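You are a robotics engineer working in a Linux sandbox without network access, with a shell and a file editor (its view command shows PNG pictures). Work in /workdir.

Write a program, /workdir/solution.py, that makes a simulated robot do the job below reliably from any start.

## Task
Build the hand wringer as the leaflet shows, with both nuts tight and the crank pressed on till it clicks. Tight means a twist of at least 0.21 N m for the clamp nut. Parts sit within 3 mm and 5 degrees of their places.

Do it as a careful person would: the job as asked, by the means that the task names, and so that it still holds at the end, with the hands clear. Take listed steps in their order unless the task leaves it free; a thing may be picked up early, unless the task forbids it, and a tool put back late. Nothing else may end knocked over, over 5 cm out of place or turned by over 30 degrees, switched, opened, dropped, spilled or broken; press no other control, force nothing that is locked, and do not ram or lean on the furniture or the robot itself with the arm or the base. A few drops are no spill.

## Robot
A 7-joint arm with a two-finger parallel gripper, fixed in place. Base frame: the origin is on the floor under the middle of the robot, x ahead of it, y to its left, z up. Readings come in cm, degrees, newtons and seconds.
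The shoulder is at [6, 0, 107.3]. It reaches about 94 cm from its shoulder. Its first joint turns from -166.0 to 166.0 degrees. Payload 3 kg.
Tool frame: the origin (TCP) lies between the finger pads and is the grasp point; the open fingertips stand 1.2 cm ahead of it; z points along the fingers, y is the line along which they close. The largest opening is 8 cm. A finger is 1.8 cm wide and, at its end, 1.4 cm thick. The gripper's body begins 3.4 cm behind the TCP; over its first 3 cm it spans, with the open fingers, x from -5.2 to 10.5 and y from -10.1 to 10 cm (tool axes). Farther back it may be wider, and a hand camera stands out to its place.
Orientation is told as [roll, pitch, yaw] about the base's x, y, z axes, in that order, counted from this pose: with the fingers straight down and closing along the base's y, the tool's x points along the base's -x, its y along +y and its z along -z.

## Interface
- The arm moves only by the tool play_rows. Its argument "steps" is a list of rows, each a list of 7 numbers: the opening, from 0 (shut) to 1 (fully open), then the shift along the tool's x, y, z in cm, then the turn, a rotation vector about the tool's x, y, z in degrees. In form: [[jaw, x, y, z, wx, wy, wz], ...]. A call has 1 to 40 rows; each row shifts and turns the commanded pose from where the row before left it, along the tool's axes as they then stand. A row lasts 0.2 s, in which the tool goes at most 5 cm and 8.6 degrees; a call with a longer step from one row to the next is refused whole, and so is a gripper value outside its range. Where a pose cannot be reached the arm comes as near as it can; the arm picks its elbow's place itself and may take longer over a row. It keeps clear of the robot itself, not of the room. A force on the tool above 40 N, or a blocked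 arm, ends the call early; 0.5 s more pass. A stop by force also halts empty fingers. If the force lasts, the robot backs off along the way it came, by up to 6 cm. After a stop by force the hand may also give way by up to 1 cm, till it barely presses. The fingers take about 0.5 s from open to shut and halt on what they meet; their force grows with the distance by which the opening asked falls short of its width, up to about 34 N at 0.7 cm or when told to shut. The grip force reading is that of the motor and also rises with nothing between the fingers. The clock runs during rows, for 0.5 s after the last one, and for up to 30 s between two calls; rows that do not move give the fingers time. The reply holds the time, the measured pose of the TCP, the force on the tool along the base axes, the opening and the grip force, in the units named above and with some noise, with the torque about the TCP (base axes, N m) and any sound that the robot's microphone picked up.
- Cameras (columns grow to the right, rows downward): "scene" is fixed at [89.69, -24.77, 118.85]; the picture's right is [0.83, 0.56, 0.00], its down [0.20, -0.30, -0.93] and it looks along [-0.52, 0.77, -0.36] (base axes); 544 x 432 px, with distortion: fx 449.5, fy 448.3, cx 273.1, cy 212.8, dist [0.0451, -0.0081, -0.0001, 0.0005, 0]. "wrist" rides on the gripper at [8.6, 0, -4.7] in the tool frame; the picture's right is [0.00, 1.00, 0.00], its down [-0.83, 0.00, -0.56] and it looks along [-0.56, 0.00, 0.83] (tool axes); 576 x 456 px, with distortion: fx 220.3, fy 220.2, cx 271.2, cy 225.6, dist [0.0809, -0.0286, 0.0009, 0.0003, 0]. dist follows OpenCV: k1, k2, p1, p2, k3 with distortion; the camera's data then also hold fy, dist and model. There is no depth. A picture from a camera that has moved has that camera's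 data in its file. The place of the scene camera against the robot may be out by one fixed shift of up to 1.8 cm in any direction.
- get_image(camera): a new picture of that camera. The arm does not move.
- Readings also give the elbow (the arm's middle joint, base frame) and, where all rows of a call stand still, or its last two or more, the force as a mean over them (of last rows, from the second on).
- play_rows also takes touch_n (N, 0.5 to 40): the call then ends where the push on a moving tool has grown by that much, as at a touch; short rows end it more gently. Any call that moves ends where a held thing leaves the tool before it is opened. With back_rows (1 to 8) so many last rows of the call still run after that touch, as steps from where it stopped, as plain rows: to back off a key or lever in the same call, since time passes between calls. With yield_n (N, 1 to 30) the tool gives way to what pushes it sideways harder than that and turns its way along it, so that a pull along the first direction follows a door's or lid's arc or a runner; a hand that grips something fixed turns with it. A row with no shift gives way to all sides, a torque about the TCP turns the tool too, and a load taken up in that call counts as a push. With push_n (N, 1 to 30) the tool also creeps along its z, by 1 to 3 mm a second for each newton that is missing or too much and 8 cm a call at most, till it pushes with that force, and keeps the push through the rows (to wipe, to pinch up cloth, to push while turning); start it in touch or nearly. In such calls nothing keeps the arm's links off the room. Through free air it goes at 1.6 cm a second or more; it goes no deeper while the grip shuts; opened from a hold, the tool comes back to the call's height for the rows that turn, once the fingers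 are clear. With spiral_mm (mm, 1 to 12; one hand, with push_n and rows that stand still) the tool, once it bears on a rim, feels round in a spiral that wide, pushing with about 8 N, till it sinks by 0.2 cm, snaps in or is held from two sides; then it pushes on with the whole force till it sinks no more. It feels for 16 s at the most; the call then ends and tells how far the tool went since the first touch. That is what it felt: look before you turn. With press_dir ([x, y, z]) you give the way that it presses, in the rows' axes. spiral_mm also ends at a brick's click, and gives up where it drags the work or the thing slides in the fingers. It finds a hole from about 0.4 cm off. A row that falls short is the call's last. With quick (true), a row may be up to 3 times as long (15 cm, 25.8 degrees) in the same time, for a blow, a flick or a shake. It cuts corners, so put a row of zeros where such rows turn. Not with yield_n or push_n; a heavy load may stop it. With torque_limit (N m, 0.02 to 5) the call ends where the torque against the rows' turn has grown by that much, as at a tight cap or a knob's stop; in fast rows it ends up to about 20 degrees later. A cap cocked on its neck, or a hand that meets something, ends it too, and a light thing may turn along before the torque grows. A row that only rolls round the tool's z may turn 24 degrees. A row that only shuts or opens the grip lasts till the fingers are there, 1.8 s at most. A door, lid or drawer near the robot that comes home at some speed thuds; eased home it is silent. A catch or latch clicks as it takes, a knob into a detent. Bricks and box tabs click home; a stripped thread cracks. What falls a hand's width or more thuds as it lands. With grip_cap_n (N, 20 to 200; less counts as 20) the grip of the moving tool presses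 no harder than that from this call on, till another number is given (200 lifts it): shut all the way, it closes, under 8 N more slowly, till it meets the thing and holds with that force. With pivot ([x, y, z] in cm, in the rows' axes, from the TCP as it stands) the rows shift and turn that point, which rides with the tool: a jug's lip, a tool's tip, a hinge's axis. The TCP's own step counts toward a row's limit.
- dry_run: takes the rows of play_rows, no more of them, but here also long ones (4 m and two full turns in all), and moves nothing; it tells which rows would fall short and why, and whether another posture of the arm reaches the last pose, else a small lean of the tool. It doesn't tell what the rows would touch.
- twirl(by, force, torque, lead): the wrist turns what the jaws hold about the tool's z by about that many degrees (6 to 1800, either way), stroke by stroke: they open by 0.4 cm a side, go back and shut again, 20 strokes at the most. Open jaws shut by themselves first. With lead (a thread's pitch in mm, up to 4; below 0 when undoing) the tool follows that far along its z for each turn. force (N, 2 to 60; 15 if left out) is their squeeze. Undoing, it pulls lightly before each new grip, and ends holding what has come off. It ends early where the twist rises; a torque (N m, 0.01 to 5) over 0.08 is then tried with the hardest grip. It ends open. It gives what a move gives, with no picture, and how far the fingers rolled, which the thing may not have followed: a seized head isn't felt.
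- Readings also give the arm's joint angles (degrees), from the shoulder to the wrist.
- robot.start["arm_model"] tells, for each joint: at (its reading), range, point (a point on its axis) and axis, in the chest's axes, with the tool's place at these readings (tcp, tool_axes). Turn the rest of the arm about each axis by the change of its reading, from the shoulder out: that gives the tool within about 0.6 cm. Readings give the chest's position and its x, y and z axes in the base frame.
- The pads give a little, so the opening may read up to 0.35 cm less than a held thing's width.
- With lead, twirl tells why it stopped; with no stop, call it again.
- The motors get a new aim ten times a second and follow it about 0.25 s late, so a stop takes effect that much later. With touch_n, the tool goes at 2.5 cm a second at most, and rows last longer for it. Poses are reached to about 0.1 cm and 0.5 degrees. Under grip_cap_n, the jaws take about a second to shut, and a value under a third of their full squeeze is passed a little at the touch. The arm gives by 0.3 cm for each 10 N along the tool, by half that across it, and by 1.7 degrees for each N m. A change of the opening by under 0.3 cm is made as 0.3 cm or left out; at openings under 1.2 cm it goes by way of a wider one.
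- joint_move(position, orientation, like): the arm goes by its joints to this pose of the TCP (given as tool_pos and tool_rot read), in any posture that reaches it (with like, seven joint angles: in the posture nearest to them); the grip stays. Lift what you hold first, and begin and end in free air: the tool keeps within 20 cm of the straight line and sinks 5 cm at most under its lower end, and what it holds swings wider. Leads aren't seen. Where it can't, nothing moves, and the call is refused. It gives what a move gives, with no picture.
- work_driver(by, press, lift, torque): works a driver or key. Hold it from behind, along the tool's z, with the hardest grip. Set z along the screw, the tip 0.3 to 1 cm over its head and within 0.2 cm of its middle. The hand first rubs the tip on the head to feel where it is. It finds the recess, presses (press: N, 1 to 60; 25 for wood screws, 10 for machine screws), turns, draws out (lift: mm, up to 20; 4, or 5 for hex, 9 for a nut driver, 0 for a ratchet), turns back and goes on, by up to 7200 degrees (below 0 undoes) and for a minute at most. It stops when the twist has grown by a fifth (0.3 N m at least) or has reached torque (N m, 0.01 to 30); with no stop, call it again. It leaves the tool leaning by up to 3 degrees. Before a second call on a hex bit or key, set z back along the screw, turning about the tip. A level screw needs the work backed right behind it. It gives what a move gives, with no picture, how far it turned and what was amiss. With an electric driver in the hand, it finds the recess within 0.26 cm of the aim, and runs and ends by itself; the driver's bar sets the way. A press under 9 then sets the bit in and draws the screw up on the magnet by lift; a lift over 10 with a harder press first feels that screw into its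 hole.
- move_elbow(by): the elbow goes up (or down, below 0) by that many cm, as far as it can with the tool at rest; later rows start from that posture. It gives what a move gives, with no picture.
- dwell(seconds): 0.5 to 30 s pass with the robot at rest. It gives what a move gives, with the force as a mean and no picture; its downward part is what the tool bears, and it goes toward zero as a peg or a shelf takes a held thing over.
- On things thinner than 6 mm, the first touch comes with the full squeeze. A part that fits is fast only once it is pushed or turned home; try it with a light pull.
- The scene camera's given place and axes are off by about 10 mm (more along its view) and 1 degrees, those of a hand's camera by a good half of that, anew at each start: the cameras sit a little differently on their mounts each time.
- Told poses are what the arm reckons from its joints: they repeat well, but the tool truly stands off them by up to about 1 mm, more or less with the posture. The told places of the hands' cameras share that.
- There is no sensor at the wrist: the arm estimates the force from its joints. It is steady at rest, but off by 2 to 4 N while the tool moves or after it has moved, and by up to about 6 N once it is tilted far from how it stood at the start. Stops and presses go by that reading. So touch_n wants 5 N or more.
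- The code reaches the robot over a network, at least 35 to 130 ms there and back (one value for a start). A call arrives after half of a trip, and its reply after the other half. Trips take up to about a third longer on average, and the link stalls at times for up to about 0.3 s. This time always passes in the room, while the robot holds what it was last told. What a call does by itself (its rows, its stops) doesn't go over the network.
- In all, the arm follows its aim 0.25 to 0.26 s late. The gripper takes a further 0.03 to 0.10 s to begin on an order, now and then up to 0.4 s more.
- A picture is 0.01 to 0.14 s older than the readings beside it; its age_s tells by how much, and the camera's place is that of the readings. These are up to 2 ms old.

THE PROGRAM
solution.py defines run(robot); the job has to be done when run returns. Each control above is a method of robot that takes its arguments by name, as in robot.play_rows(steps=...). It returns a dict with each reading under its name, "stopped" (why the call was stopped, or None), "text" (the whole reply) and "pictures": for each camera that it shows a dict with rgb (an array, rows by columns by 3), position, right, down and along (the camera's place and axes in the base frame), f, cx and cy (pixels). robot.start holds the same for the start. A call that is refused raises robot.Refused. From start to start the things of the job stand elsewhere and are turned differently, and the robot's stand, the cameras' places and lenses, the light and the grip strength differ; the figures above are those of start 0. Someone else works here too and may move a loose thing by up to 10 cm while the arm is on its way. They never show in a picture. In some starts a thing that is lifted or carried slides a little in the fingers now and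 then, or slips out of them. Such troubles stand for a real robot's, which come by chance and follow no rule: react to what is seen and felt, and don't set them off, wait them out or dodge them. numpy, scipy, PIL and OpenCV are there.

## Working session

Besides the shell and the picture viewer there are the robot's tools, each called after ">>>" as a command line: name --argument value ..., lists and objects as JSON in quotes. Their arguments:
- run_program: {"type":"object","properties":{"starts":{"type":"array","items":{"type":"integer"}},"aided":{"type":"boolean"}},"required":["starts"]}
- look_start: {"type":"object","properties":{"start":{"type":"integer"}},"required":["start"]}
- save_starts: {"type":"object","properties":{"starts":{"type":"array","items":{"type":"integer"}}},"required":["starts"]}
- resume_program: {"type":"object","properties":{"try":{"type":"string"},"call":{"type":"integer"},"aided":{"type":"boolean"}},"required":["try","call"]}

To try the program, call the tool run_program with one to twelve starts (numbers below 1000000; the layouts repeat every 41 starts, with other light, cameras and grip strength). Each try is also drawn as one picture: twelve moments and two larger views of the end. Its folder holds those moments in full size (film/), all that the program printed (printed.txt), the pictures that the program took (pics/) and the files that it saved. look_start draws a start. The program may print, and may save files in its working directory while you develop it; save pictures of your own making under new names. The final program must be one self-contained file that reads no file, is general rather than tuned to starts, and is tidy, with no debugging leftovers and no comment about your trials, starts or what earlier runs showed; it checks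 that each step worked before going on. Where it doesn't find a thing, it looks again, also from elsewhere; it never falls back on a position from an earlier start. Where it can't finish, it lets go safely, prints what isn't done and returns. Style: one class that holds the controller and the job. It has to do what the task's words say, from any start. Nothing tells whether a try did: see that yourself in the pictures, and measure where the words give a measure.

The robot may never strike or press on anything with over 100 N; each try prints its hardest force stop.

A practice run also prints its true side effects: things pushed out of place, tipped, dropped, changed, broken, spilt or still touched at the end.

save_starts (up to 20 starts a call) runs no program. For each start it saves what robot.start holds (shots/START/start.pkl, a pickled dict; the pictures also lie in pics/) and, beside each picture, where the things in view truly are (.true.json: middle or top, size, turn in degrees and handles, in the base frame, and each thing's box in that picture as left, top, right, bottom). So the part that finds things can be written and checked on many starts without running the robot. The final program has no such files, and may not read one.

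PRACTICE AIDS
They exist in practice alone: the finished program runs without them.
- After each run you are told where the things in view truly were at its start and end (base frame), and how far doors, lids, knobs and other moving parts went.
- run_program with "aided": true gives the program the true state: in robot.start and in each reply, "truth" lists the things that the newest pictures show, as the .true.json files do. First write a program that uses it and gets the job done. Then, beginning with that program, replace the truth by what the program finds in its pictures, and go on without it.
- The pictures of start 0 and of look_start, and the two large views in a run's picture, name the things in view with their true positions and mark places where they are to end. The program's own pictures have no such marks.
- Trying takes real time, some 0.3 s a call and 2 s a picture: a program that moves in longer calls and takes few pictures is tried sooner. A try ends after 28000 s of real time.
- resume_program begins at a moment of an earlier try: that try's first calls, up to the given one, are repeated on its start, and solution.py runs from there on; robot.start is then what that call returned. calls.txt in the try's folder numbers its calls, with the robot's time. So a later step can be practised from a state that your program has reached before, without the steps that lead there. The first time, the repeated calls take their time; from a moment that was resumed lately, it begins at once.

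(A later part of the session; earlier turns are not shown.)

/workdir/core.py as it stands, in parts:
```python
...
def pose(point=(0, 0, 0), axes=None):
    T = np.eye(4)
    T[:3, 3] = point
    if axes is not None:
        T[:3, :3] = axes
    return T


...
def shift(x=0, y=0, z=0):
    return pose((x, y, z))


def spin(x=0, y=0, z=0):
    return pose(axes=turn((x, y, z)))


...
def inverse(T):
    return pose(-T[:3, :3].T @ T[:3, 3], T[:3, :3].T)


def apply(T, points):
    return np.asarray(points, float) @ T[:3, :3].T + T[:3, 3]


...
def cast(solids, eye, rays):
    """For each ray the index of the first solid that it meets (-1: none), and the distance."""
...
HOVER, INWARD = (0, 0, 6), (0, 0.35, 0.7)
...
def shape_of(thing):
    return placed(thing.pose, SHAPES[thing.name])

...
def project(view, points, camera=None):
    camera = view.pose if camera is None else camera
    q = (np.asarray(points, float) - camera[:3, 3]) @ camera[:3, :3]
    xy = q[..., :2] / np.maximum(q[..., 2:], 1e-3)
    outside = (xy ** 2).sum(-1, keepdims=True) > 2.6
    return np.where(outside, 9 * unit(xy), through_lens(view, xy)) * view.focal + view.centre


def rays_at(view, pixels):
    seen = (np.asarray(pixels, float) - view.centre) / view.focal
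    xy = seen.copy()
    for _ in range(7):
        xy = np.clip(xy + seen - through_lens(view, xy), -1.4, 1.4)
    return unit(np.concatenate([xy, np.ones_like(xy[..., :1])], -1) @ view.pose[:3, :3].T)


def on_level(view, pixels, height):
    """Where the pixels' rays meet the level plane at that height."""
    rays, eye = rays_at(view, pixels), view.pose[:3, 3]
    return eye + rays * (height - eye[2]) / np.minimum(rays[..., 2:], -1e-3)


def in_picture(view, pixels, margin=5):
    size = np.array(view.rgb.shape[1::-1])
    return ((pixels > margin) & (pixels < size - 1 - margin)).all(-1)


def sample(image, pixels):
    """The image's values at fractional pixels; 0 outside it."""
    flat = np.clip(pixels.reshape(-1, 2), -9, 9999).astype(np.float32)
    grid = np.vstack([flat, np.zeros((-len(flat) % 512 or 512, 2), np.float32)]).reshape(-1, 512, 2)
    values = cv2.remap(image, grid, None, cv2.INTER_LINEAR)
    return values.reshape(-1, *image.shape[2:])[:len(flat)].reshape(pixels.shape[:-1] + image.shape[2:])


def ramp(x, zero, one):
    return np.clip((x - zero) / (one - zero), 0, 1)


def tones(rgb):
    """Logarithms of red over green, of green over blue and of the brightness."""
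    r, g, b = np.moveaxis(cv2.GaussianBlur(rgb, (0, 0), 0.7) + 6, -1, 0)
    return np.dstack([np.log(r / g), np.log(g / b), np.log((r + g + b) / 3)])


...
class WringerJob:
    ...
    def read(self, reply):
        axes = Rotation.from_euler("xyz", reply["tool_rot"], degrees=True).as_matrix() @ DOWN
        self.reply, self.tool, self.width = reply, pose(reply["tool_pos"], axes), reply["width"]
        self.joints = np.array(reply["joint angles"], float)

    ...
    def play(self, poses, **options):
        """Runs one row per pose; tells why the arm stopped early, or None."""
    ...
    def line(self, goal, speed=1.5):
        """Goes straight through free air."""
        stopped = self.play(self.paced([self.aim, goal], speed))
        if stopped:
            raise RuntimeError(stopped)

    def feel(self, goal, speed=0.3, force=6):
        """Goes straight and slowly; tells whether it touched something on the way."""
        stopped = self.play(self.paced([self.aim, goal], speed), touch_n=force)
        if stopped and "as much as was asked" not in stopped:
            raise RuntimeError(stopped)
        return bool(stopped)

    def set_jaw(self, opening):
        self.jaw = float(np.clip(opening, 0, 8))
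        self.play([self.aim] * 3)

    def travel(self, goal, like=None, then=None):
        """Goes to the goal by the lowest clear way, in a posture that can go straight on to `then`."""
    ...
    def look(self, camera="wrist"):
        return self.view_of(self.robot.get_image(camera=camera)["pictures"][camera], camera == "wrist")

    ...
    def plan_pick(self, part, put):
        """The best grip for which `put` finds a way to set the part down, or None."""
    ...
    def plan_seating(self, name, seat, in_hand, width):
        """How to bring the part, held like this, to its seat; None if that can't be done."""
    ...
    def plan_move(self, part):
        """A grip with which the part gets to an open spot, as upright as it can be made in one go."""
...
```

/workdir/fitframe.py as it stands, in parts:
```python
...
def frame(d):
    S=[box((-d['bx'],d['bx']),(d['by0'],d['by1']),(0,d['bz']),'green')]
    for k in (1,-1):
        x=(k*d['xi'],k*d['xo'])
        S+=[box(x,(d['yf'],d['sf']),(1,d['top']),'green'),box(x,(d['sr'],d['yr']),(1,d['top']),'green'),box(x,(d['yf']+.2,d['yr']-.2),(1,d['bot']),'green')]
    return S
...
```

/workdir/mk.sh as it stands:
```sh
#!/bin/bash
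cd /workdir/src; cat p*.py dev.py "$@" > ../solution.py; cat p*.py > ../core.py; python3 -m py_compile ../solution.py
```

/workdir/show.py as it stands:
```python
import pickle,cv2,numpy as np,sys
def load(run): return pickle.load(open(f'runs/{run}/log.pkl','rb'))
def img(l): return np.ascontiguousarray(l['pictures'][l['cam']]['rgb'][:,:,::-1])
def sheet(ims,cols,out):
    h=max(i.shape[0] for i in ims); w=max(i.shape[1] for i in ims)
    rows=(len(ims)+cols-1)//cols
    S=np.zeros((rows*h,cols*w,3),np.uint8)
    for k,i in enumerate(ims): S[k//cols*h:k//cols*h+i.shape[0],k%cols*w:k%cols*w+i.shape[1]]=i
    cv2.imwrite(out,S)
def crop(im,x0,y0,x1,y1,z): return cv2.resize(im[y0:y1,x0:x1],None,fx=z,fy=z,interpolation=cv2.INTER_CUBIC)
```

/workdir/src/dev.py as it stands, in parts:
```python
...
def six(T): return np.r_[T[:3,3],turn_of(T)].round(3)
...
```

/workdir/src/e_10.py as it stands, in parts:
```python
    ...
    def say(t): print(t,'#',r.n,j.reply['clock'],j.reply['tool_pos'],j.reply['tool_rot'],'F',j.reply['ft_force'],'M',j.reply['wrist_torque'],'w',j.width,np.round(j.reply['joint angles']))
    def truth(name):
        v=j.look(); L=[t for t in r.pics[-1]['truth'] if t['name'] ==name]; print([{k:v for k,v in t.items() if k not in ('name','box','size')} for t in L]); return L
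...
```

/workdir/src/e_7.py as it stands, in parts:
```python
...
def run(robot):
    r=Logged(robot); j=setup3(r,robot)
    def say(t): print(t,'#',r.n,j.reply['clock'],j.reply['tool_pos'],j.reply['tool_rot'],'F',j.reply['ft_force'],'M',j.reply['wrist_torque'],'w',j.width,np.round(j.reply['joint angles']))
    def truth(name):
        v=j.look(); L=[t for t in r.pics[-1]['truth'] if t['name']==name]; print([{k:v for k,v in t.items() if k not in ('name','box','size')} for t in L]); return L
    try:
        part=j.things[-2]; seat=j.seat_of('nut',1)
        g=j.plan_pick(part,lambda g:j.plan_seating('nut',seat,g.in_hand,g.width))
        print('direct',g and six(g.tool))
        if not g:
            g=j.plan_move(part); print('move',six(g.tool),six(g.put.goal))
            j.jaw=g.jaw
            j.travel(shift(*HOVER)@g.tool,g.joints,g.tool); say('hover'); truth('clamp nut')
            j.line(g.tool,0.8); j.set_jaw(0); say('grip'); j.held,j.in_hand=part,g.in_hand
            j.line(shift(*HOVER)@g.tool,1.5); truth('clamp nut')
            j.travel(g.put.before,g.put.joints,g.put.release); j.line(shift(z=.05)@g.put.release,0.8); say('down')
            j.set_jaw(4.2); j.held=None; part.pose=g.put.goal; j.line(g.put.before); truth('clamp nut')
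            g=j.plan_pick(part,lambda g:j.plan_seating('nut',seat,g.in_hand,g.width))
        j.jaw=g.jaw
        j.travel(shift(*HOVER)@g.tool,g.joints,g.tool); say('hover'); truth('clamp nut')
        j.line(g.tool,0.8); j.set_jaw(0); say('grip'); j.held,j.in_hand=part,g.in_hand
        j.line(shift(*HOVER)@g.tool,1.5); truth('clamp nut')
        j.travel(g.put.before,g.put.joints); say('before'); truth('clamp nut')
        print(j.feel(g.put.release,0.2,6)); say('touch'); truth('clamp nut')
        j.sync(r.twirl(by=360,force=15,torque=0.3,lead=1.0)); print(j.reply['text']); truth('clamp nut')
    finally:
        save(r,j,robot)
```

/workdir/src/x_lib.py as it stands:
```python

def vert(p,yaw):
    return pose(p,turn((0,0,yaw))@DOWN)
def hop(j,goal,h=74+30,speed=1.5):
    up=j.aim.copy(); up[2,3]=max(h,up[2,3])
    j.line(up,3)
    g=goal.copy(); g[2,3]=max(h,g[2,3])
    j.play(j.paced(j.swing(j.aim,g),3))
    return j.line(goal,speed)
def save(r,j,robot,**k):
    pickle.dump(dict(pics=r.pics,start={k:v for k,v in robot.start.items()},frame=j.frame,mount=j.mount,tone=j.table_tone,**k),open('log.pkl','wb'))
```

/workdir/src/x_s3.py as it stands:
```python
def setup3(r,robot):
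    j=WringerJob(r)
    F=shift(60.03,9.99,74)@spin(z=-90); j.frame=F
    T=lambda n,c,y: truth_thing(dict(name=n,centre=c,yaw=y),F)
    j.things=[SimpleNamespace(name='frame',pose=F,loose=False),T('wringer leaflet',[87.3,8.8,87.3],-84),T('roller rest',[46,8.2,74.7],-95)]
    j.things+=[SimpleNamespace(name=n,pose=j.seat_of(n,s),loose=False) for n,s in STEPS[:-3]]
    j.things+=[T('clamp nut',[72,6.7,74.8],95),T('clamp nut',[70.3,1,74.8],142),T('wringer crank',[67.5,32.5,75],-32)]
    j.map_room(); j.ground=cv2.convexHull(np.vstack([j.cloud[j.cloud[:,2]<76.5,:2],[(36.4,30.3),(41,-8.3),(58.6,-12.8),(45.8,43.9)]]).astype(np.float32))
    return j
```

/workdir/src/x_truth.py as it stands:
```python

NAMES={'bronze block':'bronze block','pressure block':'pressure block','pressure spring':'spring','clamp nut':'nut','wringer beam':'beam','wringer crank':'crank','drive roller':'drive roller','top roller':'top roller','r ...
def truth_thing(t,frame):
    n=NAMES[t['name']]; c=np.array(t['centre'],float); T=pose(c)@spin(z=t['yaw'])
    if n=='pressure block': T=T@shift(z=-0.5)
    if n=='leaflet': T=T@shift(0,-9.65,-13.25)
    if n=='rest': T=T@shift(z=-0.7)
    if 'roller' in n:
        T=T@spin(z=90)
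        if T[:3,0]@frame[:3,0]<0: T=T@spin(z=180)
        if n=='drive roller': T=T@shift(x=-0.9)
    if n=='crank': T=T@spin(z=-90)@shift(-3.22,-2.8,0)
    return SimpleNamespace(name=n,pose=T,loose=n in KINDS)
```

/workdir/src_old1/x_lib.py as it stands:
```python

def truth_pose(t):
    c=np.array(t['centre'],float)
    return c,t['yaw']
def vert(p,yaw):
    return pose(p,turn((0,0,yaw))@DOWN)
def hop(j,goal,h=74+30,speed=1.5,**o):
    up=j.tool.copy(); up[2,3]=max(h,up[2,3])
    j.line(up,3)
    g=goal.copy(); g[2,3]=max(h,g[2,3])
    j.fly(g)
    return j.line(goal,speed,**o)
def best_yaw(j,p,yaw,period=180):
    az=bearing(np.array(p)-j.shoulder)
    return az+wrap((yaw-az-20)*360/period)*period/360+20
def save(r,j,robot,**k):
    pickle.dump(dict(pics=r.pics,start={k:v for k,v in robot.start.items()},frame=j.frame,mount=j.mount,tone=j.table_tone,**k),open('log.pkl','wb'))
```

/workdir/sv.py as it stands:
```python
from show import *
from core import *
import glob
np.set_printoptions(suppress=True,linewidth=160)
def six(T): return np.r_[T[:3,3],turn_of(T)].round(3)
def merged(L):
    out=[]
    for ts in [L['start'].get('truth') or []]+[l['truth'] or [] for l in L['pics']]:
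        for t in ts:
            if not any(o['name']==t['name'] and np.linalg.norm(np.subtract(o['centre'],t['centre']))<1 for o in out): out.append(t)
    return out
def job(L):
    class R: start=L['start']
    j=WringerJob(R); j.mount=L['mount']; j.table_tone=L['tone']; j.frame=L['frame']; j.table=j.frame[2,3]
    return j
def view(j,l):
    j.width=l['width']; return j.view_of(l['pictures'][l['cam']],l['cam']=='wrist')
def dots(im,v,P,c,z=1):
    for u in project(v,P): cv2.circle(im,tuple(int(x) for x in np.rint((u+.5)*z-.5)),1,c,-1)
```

>>> resume_program --try "019_start3" --call 181 --aided true

```text
start 3: the program crashed; ended at 546 s after 1 calls; force stops 0; side effects: none; picture: runs/021_start3/film.png
truly, at the start (base frame, cm): drive roller middle [49.3, 7.0, 76.7], turned 175.0 degrees; top roller middle [43.0, 8.5, 76.7], turned 175.0 degrees; bronze block middle [36.4, 30.3, 75.1], turned -159.0 degrees; pressure block middle [50.3, 26.0, 75.4], turned 16.0 degrees; pressure spring middle [72.7, 17.7, 75.2], turned -72.0 degrees; bronze block middle [41.0, -8.3, 75.1], turned -14.0 degrees; pressure block middle [58.6, -12.8, 75.4], turned 154.0 degrees; pressure spring middle [57.9, -7.4, 75.2], turned 55.0 degrees; wringer beam middle [45.8, 43.9, 74.6], turned 80.0 degrees; clamp nut middle [72.0, 6.7, 74.8], turned 95.0 degrees; clamp nut middle [70.3, 1.0, 74.8], turned 142.0 degrees; wringer crank middle [67.5, 32.5, 75.0], turned -32.0 degrees; roller rest middle [46.0, 8.2, 74.7], turned -95.0 degrees; wringer leaflet middle [87.3, 8.8, 87.3], turned -84.0 degrees
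truly, at the end (base frame, cm): drive roller middle [60.0, 9.1, 82.4], turned 0.0 degrees; top roller middle [60.0, 9.9, 86.1], turned 180.0 degrees; pressure block middle [60.0, 21.0, 88.3], turned -90.0 degrees; bronze block middle [60.0, -1.0, 80.5], turned -90.0 degrees; pressure block middle [60.0, -1.1, 88.3], turned 90.0 degrees; pressure spring middle [60.0, -1.0, 89.9], turned -28.0 degrees; wringer beam middle [61.0, 10.0, 91.9], turned -90.0 degrees; clamp nut middle [72.0, 6.7, 74.8], turned 95.0 degrees; clamp nut middle [62.1, -1.0, 93.3], turned 129.0 degrees; wringer crank middle [67.5, 32.5, 75.0], turned -32.0 degrees; roller rest middle [46.0, 8.2, 74.7], turned -95.0 degrees; wringer leaflet middle [87.4, 8.8, 87.3], turned -84.0 degrees
direct None
Traceback (most recent call last):
  File "solution.py", line 992, in run
    j.jaw=g.jaw
          ^^^^^
AttributeError: 'NoneType' object has no attribute 'jaw'
```

```bash
cd /workdir; python3 - <<'EOF'
s=open('src/e_10.py').read()
s=s.replace('''        j.jaw=g.jaw
''','''        if not g:
            g=j.plan_move(part); print('move',six(g.tool),six(g.put.goal))
            j.jaw=g.jaw
            j.travel(shift(*HOVER)@g.tool,g.joints,g.tool); say('hover'); truth('wringer crank')
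            j.line(g.tool,0.8); j.set_jaw(0); say('grip'); j.held,j.in_hand=part,g.in_hand
            j.line(shift(*HOVER)@g.tool,1.5); truth('wringer crank')
            j.travel(g.put.before,g.put.joints,g.put.release); j.line(shift(z=.05)@g.put.release,0.8); say('down')
            j.set_jaw(g.width+1); j.held=None; part.pose=g.put.goal; j.line(g.put.before); truth('wringer crank')
            g=j.plan_pick(part,lambda g:j.plan_seating('crank',seat,g.in_hand,g.width))
            print('direct',g and (six(g.tool),six(g.in_hand),six(inverse(j.frame)@g.put.release)))
        j.jaw=g.jaw
''')
open('src/e_10.py','w').write(s)
EOF
./mk.sh x_lib.py x_truth.py x_s3.py e_10.py
```

```text
(no output)
```

>>> resume_program --try "019_start3" --call 181 --aided true

```text
start 3: the program ran to its end; ended at 611 s after 29 calls; force stops 0; side effects: wr crank is still touched; picture: runs/022_start3/film.png
truly, at the start (base frame, cm): drive roller middle [49.3, 7.0, 76.7], turned 175.0 degrees; top roller middle [43.0, 8.5, 76.7], turned 175.0 degrees; bronze block middle [36.4, 30.3, 75.1], turned -159.0 degrees; pressure block middle [50.3, 26.0, 75.4], turned 16.0 degrees; pressure spring middle [72.7, 17.7, 75.2], turned -72.0 degrees; bronze block middle [41.0, -8.3, 75.1], turned -14.0 degrees; pressure block middle [58.6, -12.8, 75.4], turned 154.0 degrees; pressure spring middle [57.9, -7.4, 75.2], turned 55.0 degrees; wringer beam middle [45.8, 43.9, 74.6], turned 80.0 degrees; clamp nut middle [72.0, 6.7, 74.8], turned 95.0 degrees; clamp nut middle [70.3, 1.0, 74.8], turned 142.0 degrees; wringer crank middle [67.5, 32.5, 75.0], turned -32.0 degrees; roller rest middle [46.0, 8.2, 74.7], turned -95.0 degrees; wringer leaflet middle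 [87.3, 8.8, 87.3], turned -84.0 degrees
truly, at the end (base frame, cm): drive roller middle [60.0, 9.1, 82.4], turned 0.0 degrees; top roller middle [60.1, 9.9, 86.1], turned 180.0 degrees; bronze block middle [60.0, 21.0, 80.5], turned 90.0 degrees; bronze block middle [60.0, -1.0, 80.5], turned -90.0 degrees; wringer beam middle [61.0, 10.0, 91.9], turned -90.0 degrees; clamp nut middle [72.0, 6.7, 74.8], turned 95.0 degrees; clamp nut middle [62.1, -1.0, 93.3], turned 129.0 degrees; wringer crank middle [62.8, -5.7, 82.4], turned 0.0 degrees; roller rest middle [46.0, 8.2, 74.7], turned -95.0 degrees; wringer leaflet middle [87.4, 8.8, 87.3], turned -84.0 degrees
direct None
move [ 68.268  33.541  75.37  173.027 -49.615   0.   ] [ 46.03  35.99  75.02   0.     0.   -90.  ]
hover # 4 567.6 [68.38, 33.33, 81.22] [0.0, -0.1, 148.0] F [-0.4, -0.7, 0.6] M [0.17, 0.0, -0.05] w 2.47 [  26.   47.    2.   87.   -2.   46. -119.]
[{'centre': [67.5, 32.5, 75.0], 'yaw': -32.0, 'tilt': 90, 'foot_top_z': [74.0, 76.1]}]
grip # 7 571.8 [68.36, 33.31, 75.28] [0.0, -0.1, 148.0] F [0.6, -0.7, 0.2] M [0.17, 0.03, -0.14] w 0.52 [  26.   54.    2.   85.   -3.   41. -118.]
[{'centre': [67.3, 32.3, 81.1], 'yaw': -32.0, 'tilt': 90, 'foot_top_z': [80.0, 82.2]}]
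down # 11 579.3 [49.01, 33.96, 75.31] [0.1, -0.1, -179.9] F [-0.9, -2.0, -0.7] M [0.37, -0.08, -0.06] w 0.52 [  30.   34.    7.  125.  -11.   22. -134.]
[{'centre': [48.6, 32.5, 75.0], 'yaw': -1.0, 'tilt': 90, 'foot_top_z': [74.0, 76.1]}]
direct (array([  51.63 ,   31.29 ,   75.37 ,  127.279, -127.279,    0.   ]), array([ -4.7 ,   5.6 ,   0.35, 180.  ,   0.  ,   0.  ]), array([ 16.95,   5.6 ,   8.72, 180.  ,   0.  ,   0.  ]))
hover # 15 589.2 [51.67, 31.24, 81.37] [0.0, 0.3, 90.1] F [-1.0, -1.2, 0.0] M [0.35, 0.0, -0.06] w 4.02 [ 35.  26.  -1. 126.   0.  28. -56.]
[{'centre': [48.6, 32.5, 75.0], 'yaw': -1.0, 'tilt': 90, 'foot_top_z': [74.0, 76.1]}]
grip # 18 593.5 [51.72, 31.2, 75.33] [0.0, -0.2, 90.1] F [-0.7, 0.1, -0.5] M [0.06, -0.02, 0.04] w 1.94 [ 36.  34.  -1. 124.   2.  22. -57.]
[{'centre': [48.9, 32.5, 75.1], 'yaw': 0.0, 'tilt': 90, 'foot_top_z': [74.0, 76.1]}]
[{'centre': [48.8, 32.4, 81.1], 'yaw': 0.0, 'tilt': 90, 'foot_top_z': [80.1, 82.2]}]
before # 22 604.5 [65.63, -11.05, 82.74] [-0.3, 0.1, 89.8] F [0.5, -1.3, 0.4] M [0.37, 0.04, -0.07] w 1.94 [   5.   32.  -16.  115.   14.   35. -110.]
[{'centre': [62.8, -9.8, 82.5], 'yaw': 0.0, 'tilt': 90, 'foot_top_z': [81.4, 83.5]}]
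[{'centre': [62.8, -7.9, 82.4], 'yaw': 0.0, 'tilt': 90, 'foot_top_z': [81.3, 83.5]}]
  #27 play_rows {'steps': 17, 'touch_n': 7} t 610.7 p [65.65, -6.97, 82.69] [-0.2, 0.0, 90.0] F [-1.5, -2.3, -1.6] M [0.14, -0.2, -0.17] w 1.94 40.5 q [8, 31, -15, 116, 13, 35, -106] heard: snap stopped in row 17: the force on the tool changed by as much as was asked; the commanded pose now lies on the row's line, as far along as the tool got
True
touch # 27 610.7 [65.65, -6.97, 82.69] [-0.2, 0.0, 90.0] F [-1.5, -2.3, -1.6] M [0.14, -0.2, -0.17] w 1.94 [   8.   31.  -15.  116.   13.   35. -106.]
[{'centre': [62.8, -5.7, 82.4], 'yaw': 0.0, 'tilt': 90, 'foot_top_z': [81.3, 83.5]}]
```

```bash
cd /workdir; tail -6 runs/022_start3/calls.txt
python3 - <<'EOF'
s=open('src/e_10.py').read()
i=s.index('    try:\n')
open('src/e_11.py','w').write(s[:i]+'''    try:
        j.jaw=0; r.verbose=True
        T0=j.aim
        X=lambda d: shift(*(d*j.frame[:3,0]))@T0
        for d in (-0.1,-0.2,-0.3,-0.45,-0.6):
            j.play([X(d)]*4); j.aim=X(d)
        truth('wringer crank')
        for d in (0,0.1,0.2,0):
            j.play([X(d)]*4); j.aim=X(d)
        truth('wringer crank')
        j.set_jaw(4); truth('wringer crank')
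        j.line(shift(z=5)@j.aim); r.dwell(seconds=3); truth('wringer crank'); j.look('scene')
    finally:
        save(r,j,robot)
''')
EOF
./mk.sh x_lib.py x_truth.py x_s3.py e_11.py
python3 -c "
from show import *
L=load('022_start3'); P=L['pics']; print(len(P),[p['cam'] for p in P])
sheet([img(P[i]) for i in (3,6,7,9)],2,'/tmp/a.png')"
```

```text
205 606.0 s play_rows
206 606.2 s get_image
207 606.3 s get_image
208 610.7 s play_rows
209 610.8 s get_image
210 610.9 s get_image
11 ['wrist', 'wrist', 'wrist', 'wrist', 'wrist', 'wrist', 'wrist', 'wrist', 'scene', 'wrist', 'scene']
```

View /tmp/a.png

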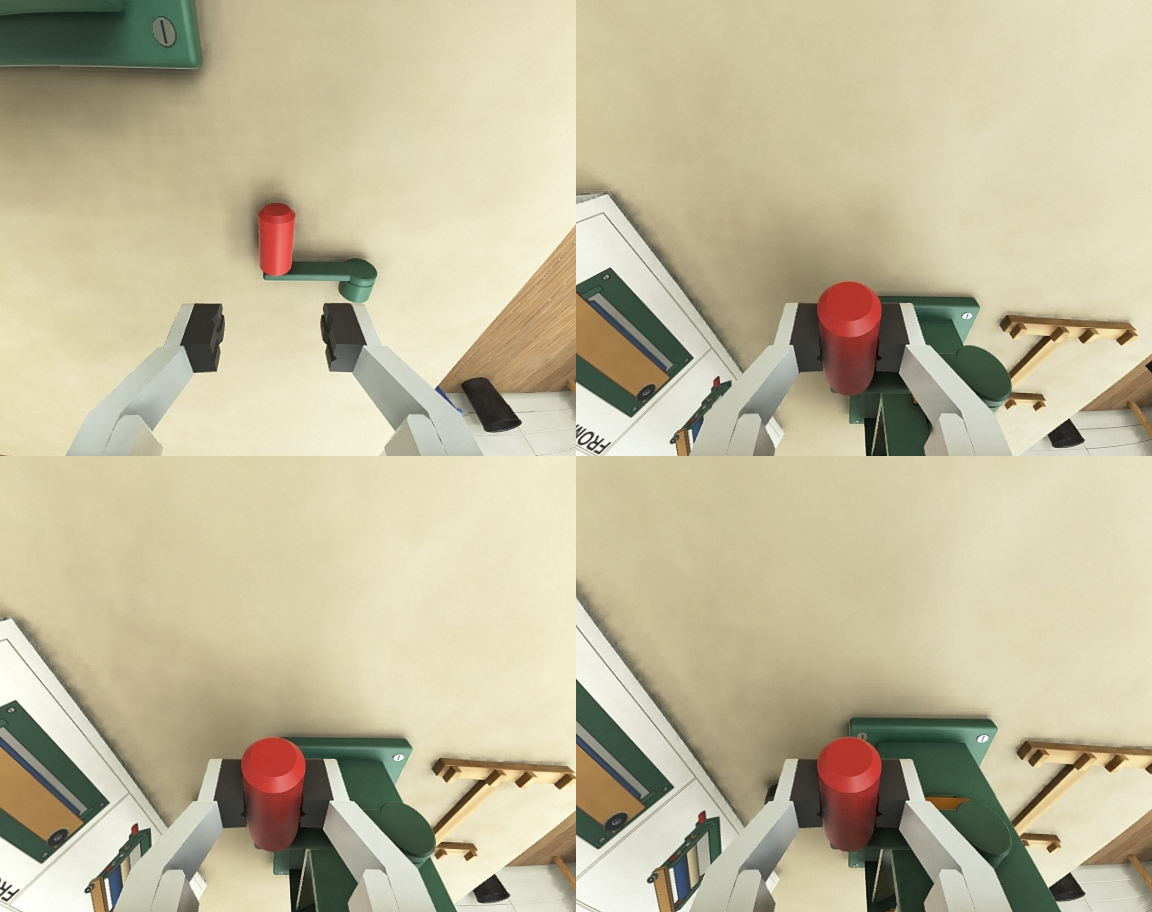

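>>> resume_program --try "022_start3" --call 210 --aided true

```text
start 3: the program ran to its end; ended at 631 s after 17 calls; force stops 0; side effects: none; picture: runs/023_start3/film.png
truly, at the start (base frame, cm): drive roller middle [49.3, 7.0, 76.7], turned 175.0 degrees; top roller middle [43.0, 8.5, 76.7], turned 175.0 degrees; bronze block middle [36.4, 30.3, 75.1], turned -159.0 degrees; pressure block middle [50.3, 26.0, 75.4], turned 16.0 degrees; pressure spring middle [72.7, 17.7, 75.2], turned -72.0 degrees; bronze block middle [41.0, -8.3, 75.1], turned -14.0 degrees; pressure block middle [58.6, -12.8, 75.4], turned 154.0 degrees; pressure spring middle [57.9, -7.4, 75.2], turned 55.0 degrees; wringer beam middle [45.8, 43.9, 74.6], turned 80.0 degrees; clamp nut middle [72.0, 6.7, 74.8], turned 95.0 degrees; clamp nut middle [70.3, 1.0, 74.8], turned 142.0 degrees; wringer crank middle [67.5, 32.5, 75.0], turned -32.0 degrees; roller rest middle [46.0, 8.2, 74.7], turned -95.0 degrees; wringer leaflet middle [87.3, 8.8, 87.3], turned -84.0 degrees
truly, at the end (base frame, cm): drive roller middle [60.0, 9.1, 82.4], turned 0.0 degrees; top roller middle [60.1, 9.9, 86.1], turned 180.0 degrees; bronze block middle [60.0, 21.0, 80.5], turned 90.0 degrees; pressure block middle [60.0, 21.0, 88.3], turned -90.0 degrees; bronze block middle [60.0, -1.0, 80.5], turned -90.0 degrees; pressure block middle [60.0, -1.0, 88.3], turned 90.0 degrees; pressure spring middle [60.0, -0.8, 89.9], turned -28.0 degrees; wringer beam middle [61.0, 10.0, 91.9], turned -90.0 degrees; clamp nut middle [72.0, 6.7, 74.8], turned 95.0 degrees; wringer crank middle [62.8, -5.7, 82.4], turned 0.0 degrees; wringer leaflet middle [87.4, 8.8, 87.3],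 turned -84.0 degrees; roller rest middle [46.0, 8.2, 74.7], turned -95.0 degrees
  #1 play_rows {'steps': 4} t 612.4 p [65.63, -6.96, 82.7] [-0.2, 0.0, 90.1] F [-1.8, -4.2, -1.4] M [0.16, -0.18, -0.11] w 1.94 41.0 q [8, 31, -15, 116, 13, 35, -106]
  #2 play_rows {'steps': 4} t 613.8 p [65.64, -6.96, 82.7] [-0.3, 0.0, 90.1] F [-1.0, -5.3, -2.5] M [0.14, -0.22, -0.07] w 1.94 40.9 q [8, 31, -15, 116, 13, 34, -106]
  #3 play_rows {'steps': 4} t 615.2 p [65.62, -6.96, 82.71] [-0.3, 0.0, 90.1] F [0.2, -7.4, -2.5] M [0.14, -0.24, -0.04] w 1.94 41.0 q [8, 31, -15, 116, 13, 34, -106]
  #4 play_rows {'steps': 4} t 616.7 p [65.62, -6.96, 82.72] [-0.4, 0.0, 90.1] F [0.3, -9.3, -2.8] M [0.14, -0.24, -0.01] w 1.94 40.6 q [8, 31, -15, 116, 13, 34, -106]
  #5 play_rows {'steps': 4} t 618.1 p [65.62, -6.96, 82.72] [-0.4, 0.0, 90.1] F [0.0, -13.0, -2.7] M [0.15, -0.25, 0.04] w 1.94 41.4 q [8, 31, -15, 116, 13, 34, -106]
[{'centre': [62.8, -5.7, 82.4], 'yaw': 0.0, 'tilt': 90, 'foot_top_z': [81.3, 83.5]}]
  #7 play_rows {'steps': 4} t 619.7 p [65.63, -6.96, 82.7] [-0.2, 0.0, 90.0] F [-1.8, -0.9, -2.5] M [0.05, -0.23, -0.11] w 1.94 40.7 q [8, 31, -14, 116, 13, 34, -105]
  #8 play_rows {'steps': 4} t 621.1 p [65.62, -6.98, 82.7] [-0.2, 0.0, 90.0] F [-1.6, 2.5, -2.1] M [0.06, -0.2, -0.16] w 1.94 40.9 q [8, 31, -14, 116, 13, 35, -105]
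  #9 play_rows {'steps': 4} t 622.5 p [65.6, -7.02, 82.7] [-0.2, 0.0, 89.9] F [-0.9, 3.2, -1.3] M [0.07, -0.14, -0.23] w 1.94 41.1 q [8, 31, -14, 116, 13, 35, -105]
  #10 play_rows {'steps': 4} t 624.0 p [65.61, -7.0, 82.7] [-0.2, 0.0, 90.0] F [-1.1, -3.2, -1.1] M [0.1, -0.15, -0.13] w 1.94 41.3 q [8, 31, -14, 116, 13, 34, -105]
[{'centre': [62.8, -5.7, 82.4], 'yaw': 0.0, 'tilt': 90, 'foot_top_z': [81.3, 83.5]}]
  #12 play_rows {'steps': 3} t 625.5 p [65.61, -6.97, 82.7] [-0.2, 0.0, 90.0] F [-0.9, -0.6, -1.6] M [0.1, -0.16, -0.15] w 4.06 0.0 q [8, 31, -14, 116, 13, 34, -105]
[{'centre': [62.8, -5.7, 82.4], 'yaw': 0.0, 'tilt': 90, 'foot_top_z': [81.3, 83.5]}]
  #14 play_rows {'steps': 6} t 627.5 p [65.56, -6.96, 87.74] [-0.2, 0.0, 90.0] F [-1.0, -1.2, 0.5] M [0.19, 0.03, 0.0] w 4.06 0.0 q [9, 25, -16, 116, 10, 40, -104]
  #15 dwell {'seconds': 3} t 631.1 p [65.57, -6.95, 87.72] [-0.2, 0.0, 90.0] F [-0.9, -1.2, 0.3] M [0.19, 0.02, 0.01] w 4.06 0.1 q [9, 25, -16, 116, 10, 40, -104]
[{'centre': [62.8, -5.7, 82.4], 'yaw': 0.0, 'tilt': 90, 'foot_top_z': [81.3, 83.5]}]
```

```bash
cd /workdir; cat leaf.py | head -30; ls /tmp/*.png | head -30; tail -2 runs/023_start3/calls.txt
```

```text
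from sv import *
ims=[]
for s in (3,0,19):
    L=load('009_start%d'%s); j=job(L)
    t=[t for t in merged(L) if 'leaflet' in t['name']][0]; print(t)
    T=shift(*t['centre'][:2],74)@spin(z=t['yaw'])
    for k in (1,5):
        l=L['pics'][k]; v=view(j,l); im=img(l)
        h=np.array(t['size'])/2
        for a,b,c in (((-h[0],-h[1],0),(h[0],-h[1],0),(0,0,255)),((-h[0],-h[1],0),(-h[0],h[1],2*h[2]),(0,0,255)),((h[0],-h[1],0),(h[0],h[1],2*h[2]),(0,0,255)),((-h[0],h[1],2*h[2]),(h[0],h[1],2*h[2]),(0,0,255)),((-h[0],-h[1],0),(-h[0],h[1],0),(255,0,0)),((h[0],-h[1],0),(h[0],h[1],0),(255,0,0))):
            dots(im,v,apply(T,np.linspace(a,b,40)),c)
        ims.append(im)
sheet(ims,3,'pics/a.png')
/tmp/a.png
/tmp/b.png
226 631.3 s get_image
227 631.4 s get_image
```

```bash
cd /workdir; cat > /tmp/lf.py <<'EOF'
import sys; sys.path.insert(0,'/workdir')
from sv import *
exec(open('src/x_truth.py').read())
ims=[]
for s,k in ((3,0),(24,0)):
    L=load('009_start%d'%s); j=job(L)
    t=truth_thing([t for t in merged(L) if 'leaflet' in t['name']][0],j.frame)
    best=None
    for l in L['pics']:
        v=view(j,l)
        xs,ys=np.meshgrid(np.linspace(-21,21,840),np.linspace(32.8,0,656))
        P=apply(t.pose@spin(x=54),np.stack([xs,ys,0*xs],-1))
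        u=project(v,P); n=in_picture(v,u).mean()
        if best is None or n>best[0]: best=(n,sample(v.rgb,u))
    ims.append(best[1][...,::-1].astype(np.uint8))
sheet(ims,2,'/tmp/a.png')
EOF
python3 /tmp/lf.py
```

```text
(no output)
```

View /tmp/a.png

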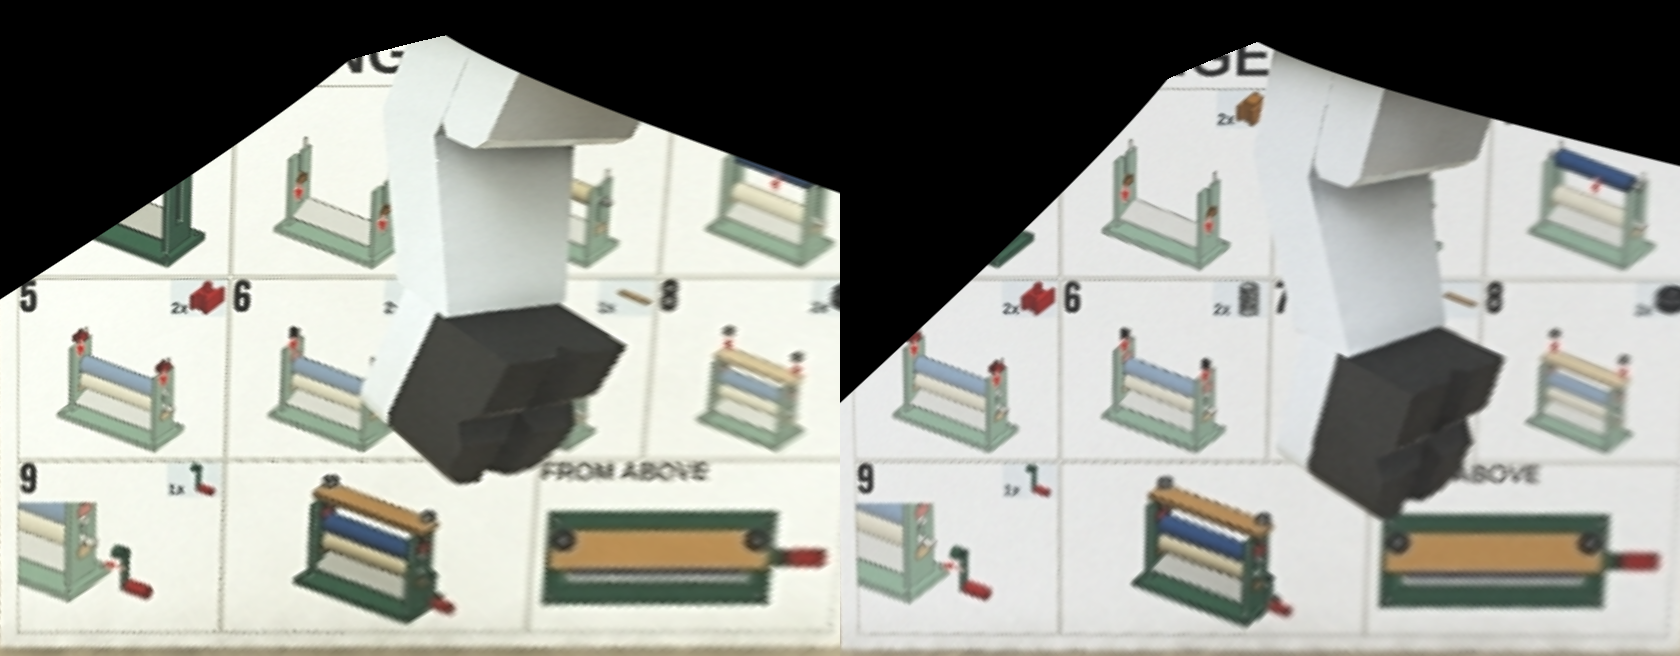

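```bash
cd /workdir; python3 - <<'EOF'
s=open('src/e_10.py').read()
i=s.index('    try:\n')
open('src/e_12.py','w').write(s[:i].replace("t['name']==name","t['name'] in (name,'drive roller','top roller')")+'''    try:
        j.jaw=0; r.verbose=True
        T0=j.aim
        j.set_jaw(4)
        j.line(shift(z=-2.2)@j.aim,0.8); j.set_jaw(0)
        for k in range(4):
            print(j.feel(shift(z=-0.5)@j.aim,0.1,6)); truth('wringer crank')
    finally:
        save(r,j,robot)
''')
EOF
./mk.sh x_lib.py x_truth.py x_s3.py e_12.py
```

```text
(no output)
```

>>> resume_program --try "023_start3" --call 227 --aided true

```text
start 3: the program ran to its end; ended at 643 s after 11 calls; force stops 0; side effects: none; picture: runs/024_start3/film.png
truly, at the start (base frame, cm): drive roller middle [49.3, 7.0, 76.7], turned 175.0 degrees; top roller middle [43.0, 8.5, 76.7], turned 175.0 degrees; bronze block middle [36.4, 30.3, 75.1], turned -159.0 degrees; pressure block middle [50.3, 26.0, 75.4], turned 16.0 degrees; pressure spring middle [72.7, 17.7, 75.2], turned -72.0 degrees; bronze block middle [41.0, -8.3, 75.1], turned -14.0 degrees; pressure block middle [58.6, -12.8, 75.4], turned 154.0 degrees; pressure spring middle [57.9, -7.4, 75.2], turned 55.0 degrees; wringer beam middle [45.8, 43.9, 74.6], turned 80.0 degrees; clamp nut middle [72.0, 6.7, 74.8], turned 95.0 degrees; clamp nut middle [70.3, 1.0, 74.8], turned 142.0 degrees; wringer crank middle [67.5, 32.5, 75.0], turned -32.0 degrees; roller rest middle [46.0, 8.2, 74.7], turned -95.0 degrees; wringer leaflet middle [87.3, 8.8, 87.3], turned -84.0 degrees
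truly, at the end (base frame, cm): drive roller middle [60.0, 9.1, 82.4], turned 180.0 degrees; top roller middle [60.0, 9.9, 86.2], turned 180.0 degrees; bronze block middle [60.0, 21.0, 80.5], turned 90.0 degrees; pressure block middle [60.0, 21.0, 88.4], turned -90.0 degrees; bronze block middle [60.0, -1.0, 80.5], turned -90.0 degrees; wringer beam middle [61.0, 10.0, 91.9], turned -90.0 degrees; clamp nut middle [72.0, 6.7, 74.8], turned 95.0 degrees; clamp nut middle [62.1, -1.0, 93.3], turned 129.0 degrees; wringer crank middle [62.8, -5.7, 81.8], turned 0.0 degrees; wringer leaflet middle [87.4, 8.8, 87.3], turned -84.0 degrees; roller rest middle [46.0, 8.2, 74.7], turned -95.0 degrees
  #1 play_rows {'steps': 3} t 632.7 p [65.57, -6.95, 87.71] [-0.2, 0.0, 90.0] F [-1.0, -1.1, 0.4] M [0.2, 0.05, 0.02] w 4.06 0.0 q [9, 25, -16, 116, 10, 40, -104]
  #2 play_rows {'steps': 5} t 634.3 p [65.59, -6.93, 85.55] [-0.2, 0.0, 90.0] F [-1.8, -1.6, -0.5] M [0.22, -0.18, -0.05] w 4.06 0.0 q [8, 27, -15, 116, 11, 37, -104]
  #3 play_rows {'steps': 3} t 635.7 p [65.58, -6.93, 85.54] [-0.2, 0.0, 90.0] F [-1.7, -1.5, -0.6] M [0.23, -0.17, -0.03] w 0.0 28.5 q [8, 27, -15, 116, 11, 37, -104]
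  #4 play_rows {'steps': 5, 'touch_n': 6} t 637.4 p [65.56, -6.89, 85.07] [-0.2, 0.0, 90.0] F [-0.3, -2.2, -0.4] M [0.32, -0.15, 0.01] w 0.0 27.6 q [8, 28, -15, 116, 11, 37, -104]
False
[{'centre': [62.8, -5.7, 82.4], 'yaw': 0.0, 'tilt': 90, 'foot_top_z': [81.3, 83.5]}]
  #6 play_rows {'steps': 5, 'touch_n': 6} t 639.1 p [65.57, -6.96, 84.58] [-0.2, 0.0, 90.0] F [0.4, -0.1, 0.4] M [0.12, 0.11, -0.12] w 0.0 27.3 q [8, 28, -14, 116, 12, 36, -104]
False
[{'centre': [62.8, -5.7, 82.3], 'yaw': 0.0, 'tilt': 90, 'foot_top_z': [81.2, 83.5]}]
  #8 play_rows {'steps': 5, 'touch_n': 6} t 640.9 p [65.57, -6.94, 84.02] [-0.2, 0.0, 90.0] F [0.1, -1.0, 0.2] M [0.35, -0.02, -0.06] w 0.0 28.4 q [8, 29, -14, 116, 12, 36, -105]
False
[{'centre': [62.8, -5.7, 82.1], 'yaw': 0.0, 'tilt': 90, 'foot_top_z': [80.5, 83.6]}]
  #10 play_rows {'steps': 5, 'touch_n': 6} t 642.7 p [65.59, -6.95, 83.53] [-0.2, 0.0, 90.0] F [-0.5, -0.7, -0.3] M [0.18, -0.1, 0.0] w 0.0 28.2 q [7, 30, -14, 116, 12, 35, -105]
False
[{'centre': [62.8, -5.7, 81.8], 'yaw': 0.0, 'tilt': 90, 'foot_top_z': [80.0, 83.6]}]
```

```bash
cd /workdir
cat > tonestats.py <<'EOF'
from sv import *
exec(open('src/x_truth.py').read())
RUNS=['009_start%d'%s for s in (0,1,3,4,6,11,14,16,19,24,35,39)]
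def world(L):
    j=job(L); j.things=[SimpleNamespace(name='frame',pose=j.frame,loose=False)]+[truth_thing(t,j.frame) for t in merged(L)]
    return j
if __name__=='__main__':
  D={}
  for run in RUNS:
    L=load(run); j=world(L); S=[s for t in j.things for s in shape_of(t)]
    print(run,j.table_tone.round(2))
    for l in L['pics'][-5:]:
        v=view(j,l); h,w=v.rgb.shape[:2]; u=np.stack(np.meshgrid(np.arange(w),np.arange(h)),-1).reshape(-1,2)
        A=S+v.hand; first,_=cast(A,v.pose[:3,3],rays_at(v,u)); names=np.array([s.paint for s in A]+['table'])[first].reshape(h,w)
        P=apply(inverse(j.frame),on_level(v,u,74)).reshape(h,w,3); near=(abs(P[...,0])<25)&(P[...,1]>-15)&(P[...,1]<14)
        t=tones(v.rgb)-v.table
        for n in set(names.ravel()):
            m=cv2.erode((names==n).astype(np.uint8),np.ones((3,3)))>0
            if n=='table': m=(cv2.erode((names==n).astype(np.uint8),np.ones((7,7)))>0)&near; m[400:]=0
            x=t[m]; D.setdefault(n,[]).append(x[np.random.permutation(len(x))[:1500]])
  D={k:np.vstack(v) for k,v in D.items()}; pickle.dump(D,open('/tmp/tones.pkl','wb'))
  for k,x in D.items(): print('%-7s'%k,len(x),*[np.percentile(x[:,i],(3,20,50,80,97)).round(2) for i in range(3)])
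EOF
python3 tonestats.py
```

```text
009_start0 [0.07 0.16 5.4 ]
009_start1 [0.06 0.08 5.33]
009_start3 [0.04 0.2  5.21]
009_start4 [0.08 0.18 5.37]
009_start6 [0.05 0.16 5.11]
009_start11 [0.06 0.15 5.32]
009_start14 [0.1  0.18 5.14]
009_start16 [0.02 0.12 5.31]
009_start19 [0.12 0.17 5.1 ]
009_start24 [0.04 0.14 5.29]
009_start35 [0.11 0.16 5.25]
009_start39 [0.07 0.14 5.22]
black   21404 [-0.08 -0.06 -0.04 -0.    0.04] [-0.19 -0.17 -0.15 -0.07  0.01] [-1.67 -1.23 -1.05 -0.77 -0.49]
pad     90000 [-0.07 -0.06 -0.04 -0.02  0.01] [-0.16 -0.14 -0.11 -0.08 -0.01] [-1.35 -1.17 -1.03 -0.85 -0.24]
green   90000 [-0.48 -0.44 -0.39 -0.29 -0.12] [-0.07 -0.01  0.04  0.07  0.1 ] [-1.23 -1.02 -0.81 -0.51 -0.07]
cream   90000 [-0.06 -0.05 -0.03 -0.02  0.02] [-0.11 -0.09 -0.06 -0.    0.08] [-0.33  0.01  0.14  0.23  0.32]
wire    7035 [-0.07 -0.06 -0.05 -0.03  0.  ] [-0.16 -0.14 -0.11 -0.08 -0.03] [-1.12 -0.48 -0.2  -0.    0.16]
table   90000 [-0.01 -0.    0.    0.02  0.04] [-0.03 -0.01  0.01  0.02  0.04] [-0.39 -0.15 -0.04  0.05  0.15]
steel   90000 [-0.33 -0.08 -0.07 -0.06 -0.02] [-0.2  -0.17 -0.15 -0.11 -0.03] [-0.68 -0.07  0.19  0.3   0.39]
hand    48835 [-0.08 -0.06 -0.05 -0.03  0.03] [-0.17 -0.14 -0.11 -0.07  0.05] [-0.5  -0.14  0.02  0.19  0.33]
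bronze  24794 [0.02 0.11 0.24 0.36 0.45] [0.12 0.36 0.52 0.68 0.99] [-1.46 -0.95 -0.53 -0.13  0.06]
paper   90000 [-0.2  -0.07 -0.05 -0.04  0.13] [-0.16 -0.14 -0.12 -0.08  0.07] [-0.83 -0.17  0.11  0.22  0.31]
blue    90000 [-0.46 -0.44 -0.41 -0.38 -0.27] [-0.59 -0.57 -0.54 -0.5  -0.4 ] [-1.16 -0.71 -0.39 -0.27 -0.17]
red     27976 [0.4  0.72 0.87 1.   1.14] [-0.13 -0.11 -0.08 -0.02  0.05] [-1.29 -0.81 -0.57 -0.4  -0.24]
finger  90000 [-0.09 -0.08 -0.07 -0.06 -0.02] [-0.19 -0.16 -0.14 -0.11 -0.05] [-0.47 -0.14  0.06  0.2   0.33]
rest    60196 [0.06 0.12 0.14 0.16 0.2 ] [0.01 0.06 0.09 0.14 0.23] [-1.54 -0.77 -0.57 -0.43 -0.23]
wood    63664 [0.02 0.05 0.09 0.13 0.22] [0.09 0.15 0.2  0.26 0.32] [-0.81 -0.2  -0.06  0.05  0.16]
stand   14480 [-0.04 -0.03  0.03  0.04  0.05] [-0.09 -0.06  0.04  0.06  0.08] [-0.45 -0.35 -0.24 -0.08  0.06]
```

```bash
cd /workdir; cat > /tmp/v.py <<'EOF'
import sys; sys.path.insert(0,'/workdir')
from tonestats import *
ims=[]
for s,k in ((1,-6),(14,-3),(19,-5)):
    L=load('009_start%d'%s); j=world(L); l=L['pics'][k]; v=view(j,l)
    rg,gb,li=np.moveaxis(tones(v.rgb)-v.table,-1,0)
    wood=ramp(rg+gb,0.08,0.18)*ramp(rg-gb,0.35,0.2); grey=ramp(gb+0.5*rg,-0.04,-0.1); cream=ramp(li-3*gb,0.1,0.3)
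    ims+=[img(l),(np.dstack([grey,cream,wood])*255).astype(np.uint8)]
sheet(ims,2,'/tmp/a.png')
EOF
python3 /tmp/v.py
```

```text
(no output)
```

View /tmp/a.png

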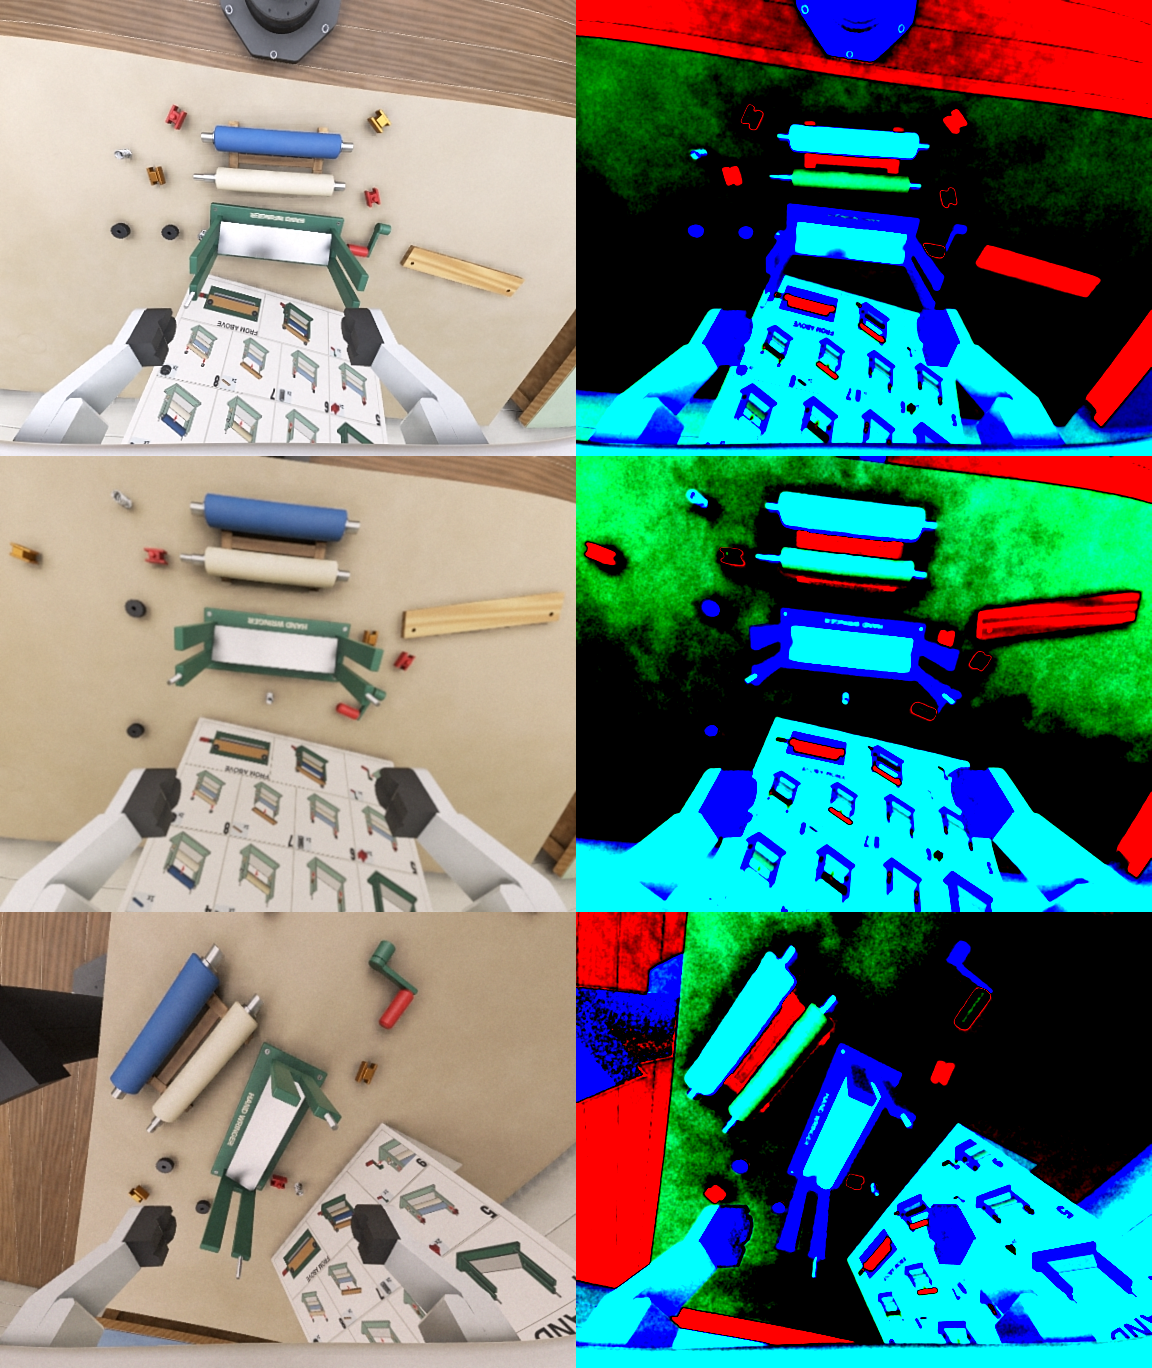

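```bash
cd /workdir; cat > /tmp/v.py <<'EOF'
import sys; sys.path.insert(0,'/workdir')
from sv import *
P=load('012_start3')['pics']; Q=load('014_start3')['pics']; print(len(P),len(Q))
ims=[img(p) for p in (P[0],P[2],P[10],P[12],P[16],P[17],P[18],P[19])]+[img(Q[i]) for i in (0,2,5,7)]
sheet([cv2.resize(i,None,fx=.75,fy=.75,interpolation=cv2.INTER_AREA) for i in ims],4,'/tmp/a.png')
EOF
python3 /tmp/v.py
```

```text
27 12
```

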